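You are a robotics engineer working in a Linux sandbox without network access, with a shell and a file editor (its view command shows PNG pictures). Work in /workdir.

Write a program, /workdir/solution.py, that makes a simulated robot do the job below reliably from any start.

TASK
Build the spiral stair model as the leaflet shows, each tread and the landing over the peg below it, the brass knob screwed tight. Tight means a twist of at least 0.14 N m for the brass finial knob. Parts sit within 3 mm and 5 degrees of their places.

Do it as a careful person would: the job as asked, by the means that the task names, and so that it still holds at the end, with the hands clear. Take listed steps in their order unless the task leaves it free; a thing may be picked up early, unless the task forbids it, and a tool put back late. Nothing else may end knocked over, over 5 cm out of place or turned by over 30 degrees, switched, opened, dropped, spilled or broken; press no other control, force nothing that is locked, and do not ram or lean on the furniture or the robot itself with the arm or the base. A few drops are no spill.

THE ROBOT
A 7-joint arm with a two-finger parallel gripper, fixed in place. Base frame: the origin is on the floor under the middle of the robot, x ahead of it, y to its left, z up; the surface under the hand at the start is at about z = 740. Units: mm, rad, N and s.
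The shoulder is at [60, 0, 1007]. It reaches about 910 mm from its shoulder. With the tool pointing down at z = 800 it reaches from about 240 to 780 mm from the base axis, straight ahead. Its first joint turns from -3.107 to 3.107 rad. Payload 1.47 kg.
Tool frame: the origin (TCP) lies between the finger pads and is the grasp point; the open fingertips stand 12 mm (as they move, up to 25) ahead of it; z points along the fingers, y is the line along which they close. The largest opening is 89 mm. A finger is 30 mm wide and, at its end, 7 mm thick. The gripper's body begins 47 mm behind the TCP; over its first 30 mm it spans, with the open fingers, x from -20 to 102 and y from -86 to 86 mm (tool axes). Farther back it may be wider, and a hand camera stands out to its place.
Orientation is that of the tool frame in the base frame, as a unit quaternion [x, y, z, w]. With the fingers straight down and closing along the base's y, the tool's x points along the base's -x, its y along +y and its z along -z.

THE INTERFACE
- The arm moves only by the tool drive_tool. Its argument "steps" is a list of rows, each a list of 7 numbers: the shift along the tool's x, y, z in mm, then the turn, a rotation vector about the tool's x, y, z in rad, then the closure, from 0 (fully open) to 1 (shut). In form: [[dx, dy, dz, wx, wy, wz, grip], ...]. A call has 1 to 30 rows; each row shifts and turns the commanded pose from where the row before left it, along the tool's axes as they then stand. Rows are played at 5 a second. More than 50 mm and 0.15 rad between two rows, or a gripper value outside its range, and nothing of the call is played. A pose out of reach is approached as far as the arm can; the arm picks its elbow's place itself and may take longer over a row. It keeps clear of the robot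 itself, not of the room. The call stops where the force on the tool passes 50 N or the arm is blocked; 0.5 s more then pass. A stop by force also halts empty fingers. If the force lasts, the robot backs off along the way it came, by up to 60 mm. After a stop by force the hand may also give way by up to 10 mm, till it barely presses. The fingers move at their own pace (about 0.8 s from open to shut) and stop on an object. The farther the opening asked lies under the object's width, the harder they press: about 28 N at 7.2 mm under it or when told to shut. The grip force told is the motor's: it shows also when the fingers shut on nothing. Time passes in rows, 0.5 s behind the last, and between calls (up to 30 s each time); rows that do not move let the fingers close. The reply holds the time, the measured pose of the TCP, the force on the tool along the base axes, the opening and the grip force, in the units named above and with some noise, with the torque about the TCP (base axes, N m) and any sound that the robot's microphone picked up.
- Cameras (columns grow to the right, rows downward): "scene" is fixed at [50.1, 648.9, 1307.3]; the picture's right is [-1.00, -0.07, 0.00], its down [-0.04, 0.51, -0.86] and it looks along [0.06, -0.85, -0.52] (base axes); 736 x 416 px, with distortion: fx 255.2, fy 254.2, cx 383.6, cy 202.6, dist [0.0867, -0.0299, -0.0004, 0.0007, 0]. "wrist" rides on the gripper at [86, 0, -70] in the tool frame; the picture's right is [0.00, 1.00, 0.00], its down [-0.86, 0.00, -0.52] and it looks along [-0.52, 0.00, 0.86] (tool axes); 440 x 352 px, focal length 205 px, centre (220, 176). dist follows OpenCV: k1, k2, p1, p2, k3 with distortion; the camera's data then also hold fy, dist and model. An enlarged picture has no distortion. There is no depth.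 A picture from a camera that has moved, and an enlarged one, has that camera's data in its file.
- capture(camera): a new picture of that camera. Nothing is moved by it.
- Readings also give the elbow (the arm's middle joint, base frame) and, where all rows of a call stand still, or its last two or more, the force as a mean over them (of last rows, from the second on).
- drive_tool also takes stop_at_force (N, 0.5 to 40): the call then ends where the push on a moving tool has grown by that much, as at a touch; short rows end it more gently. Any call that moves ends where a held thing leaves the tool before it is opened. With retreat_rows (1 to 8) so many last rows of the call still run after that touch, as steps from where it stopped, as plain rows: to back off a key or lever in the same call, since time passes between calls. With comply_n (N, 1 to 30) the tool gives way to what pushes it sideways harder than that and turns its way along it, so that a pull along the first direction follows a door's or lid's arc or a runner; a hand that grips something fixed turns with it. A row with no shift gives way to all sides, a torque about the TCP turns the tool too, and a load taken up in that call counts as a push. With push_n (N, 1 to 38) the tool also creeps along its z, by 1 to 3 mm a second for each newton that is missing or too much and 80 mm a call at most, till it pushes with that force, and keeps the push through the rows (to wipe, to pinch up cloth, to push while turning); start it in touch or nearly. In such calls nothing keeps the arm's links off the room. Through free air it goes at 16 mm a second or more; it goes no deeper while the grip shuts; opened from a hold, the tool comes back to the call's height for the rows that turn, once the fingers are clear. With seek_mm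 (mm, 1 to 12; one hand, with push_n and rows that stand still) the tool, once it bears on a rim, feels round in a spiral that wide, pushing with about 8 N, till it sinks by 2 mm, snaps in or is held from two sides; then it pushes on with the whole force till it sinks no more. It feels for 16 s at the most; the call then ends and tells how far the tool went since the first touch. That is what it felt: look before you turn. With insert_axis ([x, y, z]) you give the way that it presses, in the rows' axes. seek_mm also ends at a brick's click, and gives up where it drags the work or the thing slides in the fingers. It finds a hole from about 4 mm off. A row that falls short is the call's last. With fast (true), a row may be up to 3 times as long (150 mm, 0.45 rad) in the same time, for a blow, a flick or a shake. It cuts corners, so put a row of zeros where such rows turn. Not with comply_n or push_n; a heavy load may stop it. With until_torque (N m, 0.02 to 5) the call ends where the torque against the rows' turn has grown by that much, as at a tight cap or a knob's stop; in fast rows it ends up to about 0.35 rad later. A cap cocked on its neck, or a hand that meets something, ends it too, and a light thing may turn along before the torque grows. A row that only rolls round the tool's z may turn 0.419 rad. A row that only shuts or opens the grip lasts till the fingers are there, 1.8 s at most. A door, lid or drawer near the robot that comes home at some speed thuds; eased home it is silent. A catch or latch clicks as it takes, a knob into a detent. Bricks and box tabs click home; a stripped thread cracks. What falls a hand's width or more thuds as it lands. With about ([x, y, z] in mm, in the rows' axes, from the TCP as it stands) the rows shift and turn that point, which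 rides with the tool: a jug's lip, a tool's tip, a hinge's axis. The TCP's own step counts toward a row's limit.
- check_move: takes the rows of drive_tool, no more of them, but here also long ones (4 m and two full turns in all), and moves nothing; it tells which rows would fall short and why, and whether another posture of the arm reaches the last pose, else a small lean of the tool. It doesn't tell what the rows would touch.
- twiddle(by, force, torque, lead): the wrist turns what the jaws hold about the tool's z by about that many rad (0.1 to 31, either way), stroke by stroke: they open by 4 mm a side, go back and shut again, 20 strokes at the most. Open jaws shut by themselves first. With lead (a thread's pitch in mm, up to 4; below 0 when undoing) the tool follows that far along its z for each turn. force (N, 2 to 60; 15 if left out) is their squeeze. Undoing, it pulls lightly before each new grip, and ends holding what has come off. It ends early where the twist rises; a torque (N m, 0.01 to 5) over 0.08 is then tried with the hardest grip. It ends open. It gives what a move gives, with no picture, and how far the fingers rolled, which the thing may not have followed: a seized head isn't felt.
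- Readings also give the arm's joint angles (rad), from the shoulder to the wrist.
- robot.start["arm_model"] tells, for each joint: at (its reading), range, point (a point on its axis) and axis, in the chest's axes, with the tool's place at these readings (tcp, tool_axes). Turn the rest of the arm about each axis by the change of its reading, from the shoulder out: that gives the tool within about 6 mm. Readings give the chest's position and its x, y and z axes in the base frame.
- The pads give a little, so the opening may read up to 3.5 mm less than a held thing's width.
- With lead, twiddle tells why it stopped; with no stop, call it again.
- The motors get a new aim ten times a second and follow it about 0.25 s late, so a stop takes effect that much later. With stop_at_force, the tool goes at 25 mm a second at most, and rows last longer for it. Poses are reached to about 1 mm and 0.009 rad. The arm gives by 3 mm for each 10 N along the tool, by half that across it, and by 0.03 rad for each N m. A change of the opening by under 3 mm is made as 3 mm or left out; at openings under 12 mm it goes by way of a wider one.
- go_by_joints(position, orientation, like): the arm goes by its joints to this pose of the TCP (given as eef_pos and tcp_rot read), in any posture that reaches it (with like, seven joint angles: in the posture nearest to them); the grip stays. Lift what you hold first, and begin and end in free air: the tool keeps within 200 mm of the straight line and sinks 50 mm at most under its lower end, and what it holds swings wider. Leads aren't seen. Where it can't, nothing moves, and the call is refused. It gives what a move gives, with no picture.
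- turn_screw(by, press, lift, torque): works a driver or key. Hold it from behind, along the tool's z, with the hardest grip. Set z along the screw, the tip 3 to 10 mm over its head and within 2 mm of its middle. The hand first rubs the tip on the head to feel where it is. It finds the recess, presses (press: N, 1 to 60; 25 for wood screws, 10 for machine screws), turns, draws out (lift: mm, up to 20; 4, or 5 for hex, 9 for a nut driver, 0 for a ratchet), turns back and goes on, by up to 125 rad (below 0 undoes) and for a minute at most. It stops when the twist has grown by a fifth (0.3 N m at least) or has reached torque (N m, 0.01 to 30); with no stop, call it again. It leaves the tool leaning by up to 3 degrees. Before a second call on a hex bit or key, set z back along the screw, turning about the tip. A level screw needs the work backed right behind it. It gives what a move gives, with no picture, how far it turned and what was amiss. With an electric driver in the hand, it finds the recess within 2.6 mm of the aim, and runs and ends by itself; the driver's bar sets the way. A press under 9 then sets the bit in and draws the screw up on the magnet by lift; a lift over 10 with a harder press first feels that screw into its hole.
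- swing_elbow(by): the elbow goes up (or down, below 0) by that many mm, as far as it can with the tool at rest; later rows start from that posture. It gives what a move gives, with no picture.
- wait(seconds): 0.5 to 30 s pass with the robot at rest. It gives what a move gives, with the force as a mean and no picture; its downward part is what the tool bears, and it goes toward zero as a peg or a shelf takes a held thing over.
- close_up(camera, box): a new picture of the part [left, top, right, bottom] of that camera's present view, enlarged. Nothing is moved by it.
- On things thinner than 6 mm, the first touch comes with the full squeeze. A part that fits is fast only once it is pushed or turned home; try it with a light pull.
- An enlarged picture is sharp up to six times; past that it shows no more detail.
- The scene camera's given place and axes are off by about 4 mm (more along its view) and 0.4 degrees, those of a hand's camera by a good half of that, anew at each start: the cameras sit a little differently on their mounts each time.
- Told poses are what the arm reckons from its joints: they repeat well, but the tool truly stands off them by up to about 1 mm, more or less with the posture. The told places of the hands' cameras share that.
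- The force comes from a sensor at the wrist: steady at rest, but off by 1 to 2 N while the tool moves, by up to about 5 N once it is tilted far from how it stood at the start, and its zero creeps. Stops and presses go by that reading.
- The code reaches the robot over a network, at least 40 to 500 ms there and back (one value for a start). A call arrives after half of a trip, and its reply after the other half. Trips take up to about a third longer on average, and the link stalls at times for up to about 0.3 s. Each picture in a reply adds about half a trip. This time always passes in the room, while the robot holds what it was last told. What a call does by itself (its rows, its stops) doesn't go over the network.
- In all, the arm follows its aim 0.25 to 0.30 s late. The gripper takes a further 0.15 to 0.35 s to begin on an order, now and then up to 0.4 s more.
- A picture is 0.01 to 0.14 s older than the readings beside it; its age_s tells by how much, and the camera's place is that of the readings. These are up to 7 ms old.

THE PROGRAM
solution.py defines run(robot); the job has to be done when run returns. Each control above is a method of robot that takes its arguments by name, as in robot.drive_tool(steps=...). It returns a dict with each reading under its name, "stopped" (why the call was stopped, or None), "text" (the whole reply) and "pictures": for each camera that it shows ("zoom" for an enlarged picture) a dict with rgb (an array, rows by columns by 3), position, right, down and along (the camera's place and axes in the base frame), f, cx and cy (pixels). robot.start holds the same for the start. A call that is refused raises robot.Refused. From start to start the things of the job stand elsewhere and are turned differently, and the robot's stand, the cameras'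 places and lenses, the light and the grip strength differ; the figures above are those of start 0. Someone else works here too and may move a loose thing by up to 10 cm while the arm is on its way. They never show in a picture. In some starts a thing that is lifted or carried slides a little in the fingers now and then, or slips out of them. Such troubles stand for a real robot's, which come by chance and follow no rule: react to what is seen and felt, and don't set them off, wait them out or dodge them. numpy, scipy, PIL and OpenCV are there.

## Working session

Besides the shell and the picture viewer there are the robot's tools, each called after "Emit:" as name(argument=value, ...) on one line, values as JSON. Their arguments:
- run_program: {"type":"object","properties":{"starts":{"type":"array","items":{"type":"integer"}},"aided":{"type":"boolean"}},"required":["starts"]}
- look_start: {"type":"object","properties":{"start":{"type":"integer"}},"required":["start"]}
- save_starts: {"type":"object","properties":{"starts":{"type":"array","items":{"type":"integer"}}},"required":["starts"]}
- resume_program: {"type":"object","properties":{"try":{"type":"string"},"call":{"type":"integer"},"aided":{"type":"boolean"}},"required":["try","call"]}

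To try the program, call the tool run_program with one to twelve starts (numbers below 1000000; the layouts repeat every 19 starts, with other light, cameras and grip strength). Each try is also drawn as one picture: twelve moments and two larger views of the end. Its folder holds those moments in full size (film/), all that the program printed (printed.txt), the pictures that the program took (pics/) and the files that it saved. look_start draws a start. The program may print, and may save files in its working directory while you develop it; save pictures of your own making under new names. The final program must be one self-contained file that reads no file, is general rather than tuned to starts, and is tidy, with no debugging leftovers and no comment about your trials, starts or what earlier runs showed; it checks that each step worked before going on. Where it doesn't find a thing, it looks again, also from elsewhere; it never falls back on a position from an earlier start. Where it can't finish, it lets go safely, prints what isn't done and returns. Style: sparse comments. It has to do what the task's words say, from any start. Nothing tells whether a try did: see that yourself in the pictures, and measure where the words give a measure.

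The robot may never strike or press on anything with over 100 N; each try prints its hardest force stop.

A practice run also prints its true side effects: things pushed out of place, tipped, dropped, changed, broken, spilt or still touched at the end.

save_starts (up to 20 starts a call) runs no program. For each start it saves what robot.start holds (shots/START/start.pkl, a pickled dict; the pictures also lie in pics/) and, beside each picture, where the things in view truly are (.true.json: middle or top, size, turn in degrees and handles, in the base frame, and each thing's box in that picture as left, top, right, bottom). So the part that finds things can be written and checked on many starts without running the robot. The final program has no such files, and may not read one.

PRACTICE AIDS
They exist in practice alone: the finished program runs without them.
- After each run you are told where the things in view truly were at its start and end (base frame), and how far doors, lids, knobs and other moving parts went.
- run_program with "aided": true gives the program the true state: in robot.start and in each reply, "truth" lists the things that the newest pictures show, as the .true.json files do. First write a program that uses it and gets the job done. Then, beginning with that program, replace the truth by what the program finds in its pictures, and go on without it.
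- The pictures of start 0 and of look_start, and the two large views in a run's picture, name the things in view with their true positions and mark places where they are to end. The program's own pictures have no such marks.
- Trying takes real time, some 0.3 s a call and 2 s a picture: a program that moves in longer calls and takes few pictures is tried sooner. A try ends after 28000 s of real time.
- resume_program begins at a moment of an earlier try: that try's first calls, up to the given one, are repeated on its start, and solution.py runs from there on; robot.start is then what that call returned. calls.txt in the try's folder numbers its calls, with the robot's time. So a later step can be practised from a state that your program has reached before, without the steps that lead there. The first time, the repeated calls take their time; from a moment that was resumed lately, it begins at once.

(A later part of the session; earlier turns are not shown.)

```bash
cd /workdir; cat dev/src/40_plan.py
```

```text
# ---- Planning

Q_LOW = np.array([-2.3, -0.8, -1.5, 0.6, -2.3, 0.1, -2.99])
Q_HIGH = np.array([2.3, 1.5, 1.5, 2.95, 2.3, 2.9, 2.99])
HOVER, OVER_POST, HIGHEST_DROP = 60, 22, 10
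OPENINGS, RELEASE, STEEPEST = (16, 7), 18, np.radians(58)
FIRST_TURN = 2.4
NO_NODE = -9999
LEVERS = np.array([800, 800, 450, 600, 300, 300, 120])


def usable(Q, slack=0.0):
    return Q[((Q > Q_LOW - slack) & (Q < Q_HIGH + slack)).all(1)]


def awkwardness(Q):
    return Q[:, 2] ** 2 + 0.1 * Q[:, 4] ** 2 + 0.1 * Q[:, 0] ** 2 + 10 * np.maximum(np.abs(Q[:, 6]) - 2.75, 0) ** 2


def postures(T):
    return usable(inverse(T[:3, 3], T[:3, :3], np.arange(Q_LOW[6], Q_HIGH[6], 0.025)))


def tool_pose(q):
    return frame(*forward(q)[2])


def follow(q, poses, slack=0.0):
    """The postures that take the tool through the poses with the least motion, or None."""
    path = [q]
    for T in poses:
        for _ in range(6):
            P, R = forward(q + np.vstack([np.zeros(7), 1e-5 * np.eye(7)]))[2]
            errors = np.hstack([T[:3, 3] - P, 150 * np.cross(R, T[:3, :3], axis=-2).sum(-1)])
            if np.abs(errors[0]).max() < 0.3:
                break
            J = (errors[0] - errors[1:]).T / 1e-5
            q = q + J.T @ np.linalg.solve(J @ J.T, errors[0])
        else:
            return None
        path.append(q)
    return np.array(path) if len(usable(np.array(path), slack)) == len(path) else None


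def padded(points, radius):
    return np.column_stack([points, np.broadcast_to(radius, len(points))])


class Space:
    """The room as the robot has to mind it, for one opening of the fingers and one load."""
    dead_ends = []  # postures that the arm could not get to

    def __init__(self, obstacles, opening, held=None):
        self.obstacles, self.hand, self.held = obstacles, hand_boxes(opening), held

    def hand_gap(self, origins, axes):
        least = gap(origins, axes, self.hand, self.obstacles)
        if self.held:
            load = np.array([[0, 0, 0, *self.held.kind.half, 0]])
            least = np.minimum(least, gap(origins + axes @ self.held.middle, axes @ self.held.pose[:3, :3], load, self.obstacles))
        return least

    def arm_gap(self, Q):
        fore, wrist, _ = forward(Q)
        return np.minimum(gap(*fore, FOREARM_BOXES, self.obstacles),
                          gap(*wrist, WRIST_BOXES, self.obstacles))

    def gaps(self, Q):
        return np.minimum(self.arm_gap(Q), self.hand_gap(*forward(Q)[2]))

    def posture(self, poses, margin=8, elbow_slack=0.0):
        """A posture at the first pose from which the tool can go through the others, or None."""
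        poses = np.array(poses)
        Q = postures(poses[-1])
        if not len(Q) or any(self.hand_gap(T[:, :3, 3], T[:, :3, :3]).min() < 0 for T in (poses[-1:], poses[:-1]) if len(T)):
            return None
        room = self.arm_gap(Q)
        Q, room = Q[room > margin], room[room > margin]
        for q in Q[np.argsort(awkwardness(Q) + 0.03 * (30 - room))][:20:4]:
            path = follow(q, poses[-2::-1], elbow_slack * np.eye(7)[2])
            if path is not None and self.arm_gap(path).min() > margin and all(np.abs(path[-1] - end).max() > 0.3 for end in self.dead_ends):
                return path[-1]
        return None

    def passable(self, q, poses):
        path = follow(q, poses, 0.08)
        return path is not None and self.gaps(path[1:]).min() > -1

    def route(self, start, goal):
        """Postures to pass on a free way from start to goal, or None."""
        ends, chance = np.array([start, goal]), np.random.default_rng(0)
        end_gaps, end_places = self.gaps(ends), forward(ends)[2][0]

        def free(Q, most):
            away = np.linalg.norm(forward(Q)[2][0][:, None] - end_places, axis=-1)
            wanted = np.minimum((end_gaps + most / 160 * away).min(1), most) - 2
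            return all((self.gaps(Q[k:k + 8]) > wanted[k:k + 8]).all() for k in range(0, len(Q), 8))

        for count, most in ((0, 24), (25, 24), (25, 15), (50, 9)):
            nodes = np.array([start, goal, *(q for end in ends for q in detours(end, count, chance) if free(q[None], most))])
            lengths = np.linalg.norm(LEVERS * (nodes[:, None] - nodes), axis=-1)
            costs, checked = lengths + 80, set()
            for _ in range(150):
                way, before = [0], dijkstra(costs, indices=1, return_predecessors=True)[1]
                while way[-1] not in (1, NO_NODE):
                    way.append(before[way[-1]])
                if way[-1] == NO_NODE:
                    break
                for i, j in sorted(set(zip(way, way[1:])) - checked, key=lambda edge: lengths[edge]):
                    if not free(np.linspace(nodes[i], nodes[j], 3 + int(lengths[i, j] / min(most, 22))), most):
                        costs[i, j] = costs[j, i] = np.inf
                        break
                    checked.add((i, j))
                else:
                    return [q for i, j in zip(way, way[1:]) for q in legs(nodes[i], nodes[j])]
        return None


def detours(q, count, chance):
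    """Postures above q: some nearer to the robot, some to the camera's side, and so many more by chance."""
    T = tool_pose(q)
    inward, aside = (unit(v * [1, 1, 0]) for v in (SHOULDER - T[:3, 3], T[:3, 0]))
    rises = sorted({50, max(980 - T[2, 3], 50), max(1075 - T[2, 3], 50)})
    poses = [shifted(T, pull + [0, 0, rise]) for rise in rises for pull in (0 * inward, 80 * inward, 200 * inward, 60 * aside)]
    poses += [shifted(T, chance.uniform((-160, -160, 0), (120, 160, rises[-1] + 60))) @ twist([0, 0, 0, *chance.normal(0, (0.15, 0.15, 0.5))])
              for _ in range(count)]
    for Q in map(postures, poses):
        if len(Q):
            yield Q[np.argmin(dot(Q - q, Q - q))]


def legs(a, b):
    """Splits a move by the joints so that the tool keeps near a straight line in each part."""
    P = forward(np.linspace(a, b, 9))[2][0]
    off = np.linalg.norm(P - np.linspace(P[0], P[-1], 9), axis=1).max()
    if off < 130 and P[:, 2].min() > min(P[0, 2], P[-1, 2]) - 30:
        return [b]
    return legs(a, (a + b) / 2) + legs((a + b) / 2, b)


def straight(a, b, step, angle_step=0.1):
    """Poses on the straight way from a to b, without a."""
    shift, turning = b[:3, 3] - a[:3, 3], rotvec(inv(a) @ b)
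    n = int(max(np.linalg.norm(shift) / step, np.linalg.norm(turning) / angle_step)) + 1
    return [shifted(a, k / n * shift) @ twist([0, 0, 0, *k / n * turning]) for k in range(1, n + 1)]


def raised(T, by):
    return shifted(T, (0, 0, by))


def down_to(T, height):
    """The way down to T, as steep as it can be between the planes of the fingers."""
    above = shifted(T, height * unit(Z - T[2, 1] * T[:3, 1]))
    return [above, *straight(above, T, 12)]


def grasp(kind, along, facing, lean):
    """Tool pose in a part's frame, with the pads' lower corners just above the part's bottom."""
    corner = 15 * np.cos(lean) * np.clip(lean / 0.8, -1, 1)
    tips = frame((0, 0, kind.grip_height + 15 * abs(np.sin(lean)))) @ hand_at((-corner, 0, 0), 0, lean)
    place = turn('z', facing) @ frame((along, 0, 0)) if kind.round else flat(along, kind.middle[1], 0, facing)
    return place @ tips @ frame((0, 0, -fingertip(kind.width)))


def fitting_grasps(kind, leans=(8, 5, 12, 16)):
    """Grasps in which a part can go onto the post: the hand has to stay beside it, the camera outside."""
    if kind.round:
        return [grasp(kind, 0, facing, 0) for facing in np.radians(np.arange(0, 360, 20))]
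    return [grasp(kind, 68, 0, lean) for lean in np.radians(leans)]


def moving_grasps(kind):
    leans = np.radians([0, -15, 15, -28, -38, -47])
    if kind.round:
        return [grasp(kind, along, facing, lean) for lean in leans for along in (0, -7, 7)
                for facing in np.radians(np.arange(0, 360, 20))]
    return [grasp(kind, along, facing, lean) for lean in leans
            for along in ((33, 50, 16, 66, 4) if kind is TREAD else (48, 34, 64)) for facing in (0, np.pi)]


def rests(kind, G):
    """Costs and poses, over the origin, in which a part held in grasp G can be put on the table."""
    for regrasps, up, leeway in kind.stances(G[:3, 1]):
        for tilt in range(-leeway, leeway + 1, 10):
            T = onto(Rotation.from_rotvec(np.radians(tilt) * G[:3, 1]).apply(up), Z)
            if abs(up @ G[:3, 1]) < 0.3 and (T @ G)[2, 2] < -np.cos(STEEPEST):
                middle = apply(T, kind.middle)
                yield 100 * regrasps + abs(tilt), shifted(T, (*-middle[:2], TABLE - apply(T, kind.vertices)[:, 2].min()))


def over_table(T, width):
    """How far the hand is above the table, as it holds or is about to hold something so wide."""
    boxes = np.vstack([hand_boxes(width), finger_boxes(width + OPENINGS[-1])])
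    return (apply(T, boxes[:, :3])[:, 2] - boxes[:, 3:6] @ np.abs(T[2, :3])).min() - TABLE


def within(boxes, points, xs, y, zs):
    """How many of the padded points lie in the boxes, with the tool on a grid of places; all in the tool's axes."""
    off, size = points[:, None, :3] - boxes[:, :3], boxes[:, 3:6] + points[:, None, 3:]
    near = np.abs(off[..., 1] - y) < size[..., 1]
    across, along = (np.abs(off[near][:, i, None] - at) < size[near][:, i, None] for i, at in ((0, xs), (2, zs)))
    return (across.T.astype(np.float32) @ along).ravel()


def righting_grasps(part, obstacles):
    """Costs and grasps for a part that lies anyhow; the cheapest let it be put down the nearest to upright."""
    kind, up, options = part.kind, part.pose[2, :3], []
    around, peg = apply(inv(part.pose), obstacles[:, :3]), kind.points[kind.points[:, 2] > kind.height]
    for closing, lean in itertools.product(kind.closings(up), np.radians(np.arange(-55, 56, 10))):
        if abs(closing @ up) > 0.72:
            continue
        over, width = unit(up - (up @ closing) * closing), kind.width_along(closing)
        G = frame(R=np.stack([np.cross(closing, over), closing, over], 1)) @ hand_at((0, 0, 0), 0, lean)
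        R, tip = G[:3, :3], fingertip(width)
        bearing = kind.bearing(closing) @ R
        low, high = bearing.min(0) - tip * Z, bearing.max(0) - tip * Z
        grid = np.arange(low[0] - 12, high[0] + 13, 2), low[1], np.arange(low[2], high[2] + 7)
        places = np.array(list(itertools.product(*map(np.atleast_1d, grid))))
        contact = within(np.array([box((-14, 14), (-1, 1), (tip - 22.5, tip - 0.5))]), padded(bearing, 0), *grid)
        blocked = (within(hand_boxes(width + OPENINGS[-1]), padded(around @ R, obstacles[:, 3] + 1), *grid)
                   + within(finger_boxes(width), padded(peg @ R, 2.5), *grid))
        places, contact = (values[(contact >= 16) & (blocked == 0)] for values in (places, contact))
        costs = np.maximum(50 - contact, 0) + 0.1 * np.linalg.norm((low + high) / 2 - places, axis=1) + 8 * abs(lean)
        origins = places @ R.T
        room = over_table(part.pose @ G, width) + origins @ up
        for cost, rest in rests(kind, G):
            drop = np.maximum(1.5 - over_table(rest @ G, width) - origins @ rest[2, :3], 0)
            total = np.where((room > 1) & (drop < HIGHEST_DROP - 2), cost + costs + 2 * drop + 3 * np.maximum(2.5 - room, 0), np.inf)
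            if np.isfinite(total).any():
                options.append((total.min(), shifted(G, origins[total.argmin()])))
    return sorted(options, key=lambda option: option[0])


def pressing_poses(part):
    """Tool poses with the shut fingertips just over the top of a flat part or, if it has tumbled, just past its ridge."""
    kind, spots = part.kind, []
    for x in (58, 14, 70) if kind is TREAD else (48, 66, 14):
        corners = apply(part.pose, list(itertools.product([x], (-14, kind.width - 14 if x > 20 else 14), (0, kind.height))))
        spots.append(corners[corners[:, 2] > corners[:, 2].max() - 1.5].mean(0) + 4 * Z)
    leans, past = (np.radians([0, -20, -35, -45, -52]), 0) if part.upright else (np.radians([-35, -45, -52]), 10)
    return [hand_at(apply(flat(*spot, yaw), past * X), yaw, lean) @ frame((-15 * np.sign(lean), 0, -fingertip(0)))
            for lean in leans for spot in spots for yaw in yaw_of(part.pose) + np.radians(np.arange(0, 360, 30))]


def pushing_poses(part, shift):
    """Tool poses and openings with both fingertips low behind a part that is to be pushed by the shift."""
    back = -unit(shift)
    opening = max(np.ptp(part.points @ np.cross(Z, back)) / 2 - 7, 0)
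    for facing, lean in np.radians([(0, 0), (180, 0), (0, -20), (180, 20), (0, -35), (0, -45), (0, -52)]):
        tips = (*part.middle[:2], part.points[:, 2].min() + 4 + 15 * abs(np.sin(lean)))
        T = hand_at(tips, np.arctan2(back[1], back[0]) + facing, lean) @ frame((0, 0, -fingertip(opening)))
        ways = np.array([shifted(T, away * back) for away in range(110, 0, -2)])
        free = gap(ways[:, :3, 3], ways[:, :3, :3], hand_boxes(opening), padded(part.points, 2)) > 2
        yield ways[free.argmin() - 1], opening


LUGS = np.array([(r * np.cos(a), r * np.sin(a), 8 - BASE_HEIGHT) for side in np.radians([54, 234])
                 for r in (82, 88, 94, 100) for a in side + np.arange(-12, 13, 4) / r])
BASE_POINTS = np.vstack([
    padded(np.vstack([at_height(ring(r, int(1.5 * r)), 0) for r in np.arange(BASE_RADIUS, 10, -9)]), 1.5),
    padded(LUGS, 1.5), padded([(0, 0, z) for z in np.arange(POST_HEIGHT - 4, 0, -5)], POST_RADIUS + 3)])


class Scene:
    """What is known of the table and the things on it."""

    def __init__(self, camera):
        self.grid = Grid((170, 1000), (-820, 920))
        self.camera = padded(camera + 40 * np.array(list(itertools.product((-1, 0, 1), repeat=3))), 20)
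        unknown = itertools.product(range(380, 900, 25), range(-600, 760, 25), [TABLE + 280])
        self.room = np.vstack([self.camera, padded(list(unknown), 5)])
        self.base, self.margin, self.loose, self.built = None, None, [], 0

    def set_open_table(self, mask):
        """Whatever ends the open table may lean over its far side as the leaflet does."""
        self.margin = Grid.CELL * cv2.distanceTransform(np.pad(mask, 1).astype(np.uint8), cv2.DIST_L2, 3)[1:-1, 1:-1]
        last = np.where(mask.any(0), len(mask) - mask[::-1].argmax(0), 0)
        last = -cv2.dilate(-last[None].astype(np.float32), np.ones((1, 25)))[0]
        feet = [self.grid.place(last[column], column) for column in range(0, len(last), 9)]
        slope = [(x + run, y, TABLE + min(1.75 * run, 270)) for x, y in feet for run in range(0, int(1000 - x), 10)]
        self.room = np.vstack([self.camera, padded(np.reshape(slope, (-1, 3)), 12)])

    def on_open_table(self, points, margin):
        return self.margin[self.grid.cells(points)] > margin

    def seat(self, k):
        """Where the k-th part belongs."""
        return self.base @ flat(0, 0, sum(kind.height for kind in ORDER[:k]), min(k, 12) * STEP_ANGLE - SET_BACK[k])

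    def lacking(self):
        """The kinds of which fewer parts have been seen than are still needed."""
        return {kind for kind in ORDER if sum(part.kind is kind for part in self.loose) < ORDER[self.built:].count(kind)}

    def from_post(self, part):
        return np.linalg.norm(part.middle[:2] - self.base[:2, 3])

    def bodies(self, like=None):
        """What is built so far, as convex bodies: all of it, or what may be taken for a part of one kind."""
        fixed = [(KNOB, cylinder(6, 0, POST_HEIGHT + 3)), (SLEEVE, cylinder(BASE_RADIUS, -BASE_HEIGHT, 0)),
                 (SLEEVE, np.vstack([1.05 * LUGS, LUGS - 8 * Z])), (LANDING, 1.05 * at_height(MARK, 0))]
        return ([apply(self.base, P) for kind, P in fixed if like in (None, kind)]
                + [Part(kind, self.seat(k)).hull for k, kind in enumerate(ORDER[:self.built]) if like in (None, kind)])

    def obstacles(self, without=None, built=None, round_stair=1):
        clouds = [self.room] + [padded(part.points, 2) for part in self.loose if part is not without]
        if self.base is not None:
            clouds.append(np.column_stack([apply(self.base, BASE_POINTS[:, :3]), BASE_POINTS[:, 3]]))
            clouds += [padded(apply(self.seat(k), ORDER[k].points), round_stair) for k in range(built or self.built)]
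        return np.vstack(clouds)

    def pick_plan(self, part, grasps, built=None, without=None):
        """The first grasp that the arm can come down to, with the opening and the posture above it."""
        obstacles = self.obstacles(without, built, round_stair=9 if part.upright else 3)
        for margin, slack, G in itertools.product((16, 7), OPENINGS, grasps):
            opening = part.kind.width_along(G[:3, 1]) + slack
            q = Space(obstacles + [0, 0, 0, 2 * (slack > OPENINGS[-1])], opening).posture(down_to(part.pose @ G, HOVER), margin)
            if q is not None:
                return G, opening, q
        return None

    def righting_plan(self, part, regrasps=2):
        """A pick plan for a tumbled part after which at most so many regrasps are needed, or None."""
        near = self.obstacles(round_stair=3)
        options = righting_grasps(part, near[np.linalg.norm(near[:, :3] - part.middle, axis=1) < 260])
        plans = (self.pick_plan(part, [G for cost, G in options if cost // 100 == n][:30]) for n in range(regrasps + 1))
        return next(filter(None, plans), None)

    def viewpoints(self, place, count=4):
        """Postures from which the hand's camera has a free sight of a place, from well-spread directions."""
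        obstacles, options, chosen = self.obstacles(), [], []
        space, tree = Space(obstacles, OPEN), cKDTree(obstacles[:, :3])
        for lean, yaw in itertools.product((0.45, 0.15, -0.3, -0.85), np.radians(np.arange(0, 360, 30))):
            T = hand_at((0, 0, 0), yaw, lean)
            sight = (T @ CAMERA)[:3, :3] @ unit(np.array([0, -0.27, 1]))
            T = shifted(T, place - 250 * sight - (T @ CAMERA)[:3, 3])
            q = space.posture([T], 20) if space.hand_gap(T[None, :3, 3], T[None, :3, :3])[0] > 20 else None
            if q is not None:
                options.append((sight, q, min(tree.query(place - np.arange(50, 250, 10)[:, None] * sight)[0].min() / 30, 1)))
        for _ in range(min(count, len(options))):
            chosen.append(max(options, key=lambda o: (0.1 + o[2]) * min([np.linalg.norm(o[0] - c[0]) for c in chosen] or [-o[0][2]])))
        return sorted((q for _, q, _ in chosen), key=lambda q: q[6])

    def tip_height(self, k):
        return self.base[2, 3] + POST_HEIGHT - self.seat(k)[2, 3]

    def on_post(self, k, height, swivel):
        """The k-th part so high over its seat. It is swivelled at the top and turns back on the way down."""
        share = 1 if ORDER[k].round else np.interp(height, (20, self.tip_height(k) - 18), (0, 1))
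        return self.seat(k) @ flat(0, 0, height, share * swivel)

    def fitting_plan(self, k, G):
        """The swivel and the posture above the post from which the k-th part can be lowered in grasp G."""
        space = Space(self.obstacles(round_stair=0.2), ORDER[k].width + 8)
        heights = np.linspace(self.tip_height(k) + OVER_POST, 0, 22)
        if ORDER[k].round:
            swivels = np.radians([90, -90, 60, -60, 120, -120, 30, -30, 0, 150, -150]) - yaw_of(self.seat(k))
        else:
            swivels = np.radians([0, 15, -15, 30, -30, 50, -50])
        turns = np.linspace(0, -FIRST_TURN, 9)[1:] if ORDER[k] is KNOB else []
        for (margin, elbow_slack), swivel in itertools.product(((14, 0.2), (5, 0.2), (5, 0.7)), swivels):
            poses = [self.on_post(k, h, swivel) for h in heights] + [self.on_post(k, 0, swivel + yaw) for yaw in turns]
            q = space.posture([T @ G for T in poses], margin, elbow_slack)
            if q is not None:
                return swivel, q
        return None

    def crowding(self, k):
        """The loose parts that leave the fingers too little room at the k-th seat."""
        T = (self.seat(k) @ fitting_grasps(ORDER[k])[0])[None]
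        hand = hand_boxes(ORDER[k].width + 8)
        return [part for part in self.loose if gap(T[:, :3, 3], T[:, :3, :3], hand, padded(part.points, 2))[0] < 4]

    def parking(self, part, G):
        """A free place within easy reach for a part held in grasp G: the part there, the tool pose and the posture above."""
        kind, width = part.kind, part.kind.width_along(G[:3, 1])
        spots = self.grid.at(0)[::12, ::12].reshape(-1, 3)
        radius = np.linalg.norm((spots - SHOULDER)[:, :2], axis=1)
        spots = spots[self.on_open_table(spots, 70) & (radius > 330) & (radius < 640)
                      & (np.linalg.norm(spots[:, :2] - self.base[:2, 3], axis=1) > 180)]
        others = np.vstack([self.room[:, :3], *(other.points for other in self.loose)])
        room = cKDTree(others).query(spots + TABLE * Z)[0] - kind.half[0]
        space = Space(self.obstacles(), width + RELEASE)
        for cost, rest in sorted(rests(kind, G), key=lambda option: option[0]):
            drop = max(1.5 - over_table(rest @ G, width), 0)
            if drop > HIGHEST_DROP:
                continue
            wanted, facing = (35 if cost < 100 else 60), angle_about((rest @ G)[:3, 1], (part.pose @ G)[:3, 1], Z)
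            options = [(abs(np.linalg.norm((spot - part.middle)[:2]) - 110) + 60 * abs(yaw) + 10 * max(wanted - free, 0), *spot, facing + yaw)
                       for spot, free in zip(spots, room) if free > 20 for yaw in np.radians(np.arange(-135, 181, 45))]
            if cost >= 100:
                grasps = [G for then, G in righting_grasps(Part(kind, rest), padded(Part(kind, rest).points, 2)) if then < cost // 100 * 100][:6]
            for _, *place in sorted(options)[:400]:
                parked = Part(kind, settled(kind, flat(*place) @ rest), sure=cost == 0 and drop < 3)
                T = raised(flat(*place) @ rest @ G, drop)
                q = space.posture(down_to(T, HOVER), 16)
                if q is not None and (self.pick_plan(parked, grasps) if cost >= 100 else
                                      cost > 0 or self.pick_plan(parked, fitting_grasps(kind)[:6], len(ORDER) - 2)):
                    return parked, T, q
        return None

    def drags(self, part):
        """Shifts over the table that bring a part nearer or give the fingers room, the best first."""
        obstacles = self.obstacles(without=part)
        tree = cKDTree(obstacles[obstacles[:, 2] < TABLE + 30, :2])

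        def room(shift):
            return tree.query((part.points + shift)[:, :2])[0].min()

        def cost(shift):
            radius = np.linalg.norm((part.middle + shift - SHOULDER)[:2])
            behind = part.middle + shift - self.base[:3, 3]
            shade = max(120 - abs(np.cross(unit((self.base[:3, 3] - SHOULDER) * [1, 1, 0]), behind)[2]), 0) * (behind[0] > 0)
            return max(radius - (680 if part.upright else 540), 0) + 4 * max(24 - room(shift), 0) + 0.8 * shade + 0.1 * np.linalg.norm(shift)

        options, least_room = [], min(room(0) + 0.5, 7)
        least_margin = min(self.margin[self.grid.cells(part.points)].min() - 1, 20)
        for direction in at_height(ring(1, 24), 0):
            for length in range(10, 241, 10):
                shift = length * direction
                if room(shift) < least_room or not self.on_open_table(part.points + shift, least_margin).all():
                    break
                options.append(shift)
        return [shift for shift in sorted(options, key=cost) if cost(shift) < cost(np.zeros(3)) - 8]

    def ways_to_slide(self, part, shifts):
        """Shifts with the tool's pose, its opening and whether it presses on the part or pushes it."""
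        obstacles = self.obstacles(round_stair=9)

        def reachable(T, opening):
            return Space(obstacles, opening).posture(down_to(T, HOVER), 7) is not None

        if not part.upright:
            yield from ((shift, *push, False) for shift in shifts for push in pushing_poses(part, shift) if reachable(*push))
        if shifts and not part.kind.round:
            poses = itertools.islice((T for T in pressing_poses(part) if reachable(T, 0)), 25)
            yield from ((shift, T, 0, True) for shift, T in itertools.product(shifts, poses)
                        if part.upright or unit(shift) @ unit(T[:3, 2] * [1, 1, 0]) < -0.5)

    def drag_plan(self, part, urgent):
        """For sliding a part to a better place: the shift, whether to press and a pick plan; or None."""
        others, shifts = self.obstacles(without=part), self.drags(part)
        if not part.upright:
            grasps = [G for _, G in righting_grasps(part, padded(part.points, 2))[:30:3]]
            shifts = [shift for shift in shifts[:48:4] if self.pick_plan(part.shifted(shift), grasps, without=part)][:6] + shifts[::3] * urgent
        for shift, T, opening, press in self.ways_to_slide(part, shifts[:12]):
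            end = shifted(T, shift)
            q = Space(others, opening).posture([*down_to(T, HOVER), *straight(T, end, 15), *down_to(end, HOVER)[::-1]])
            if q is not None:
                return shift, press, (inv(part.pose) @ T, opening, q)
        return None
```

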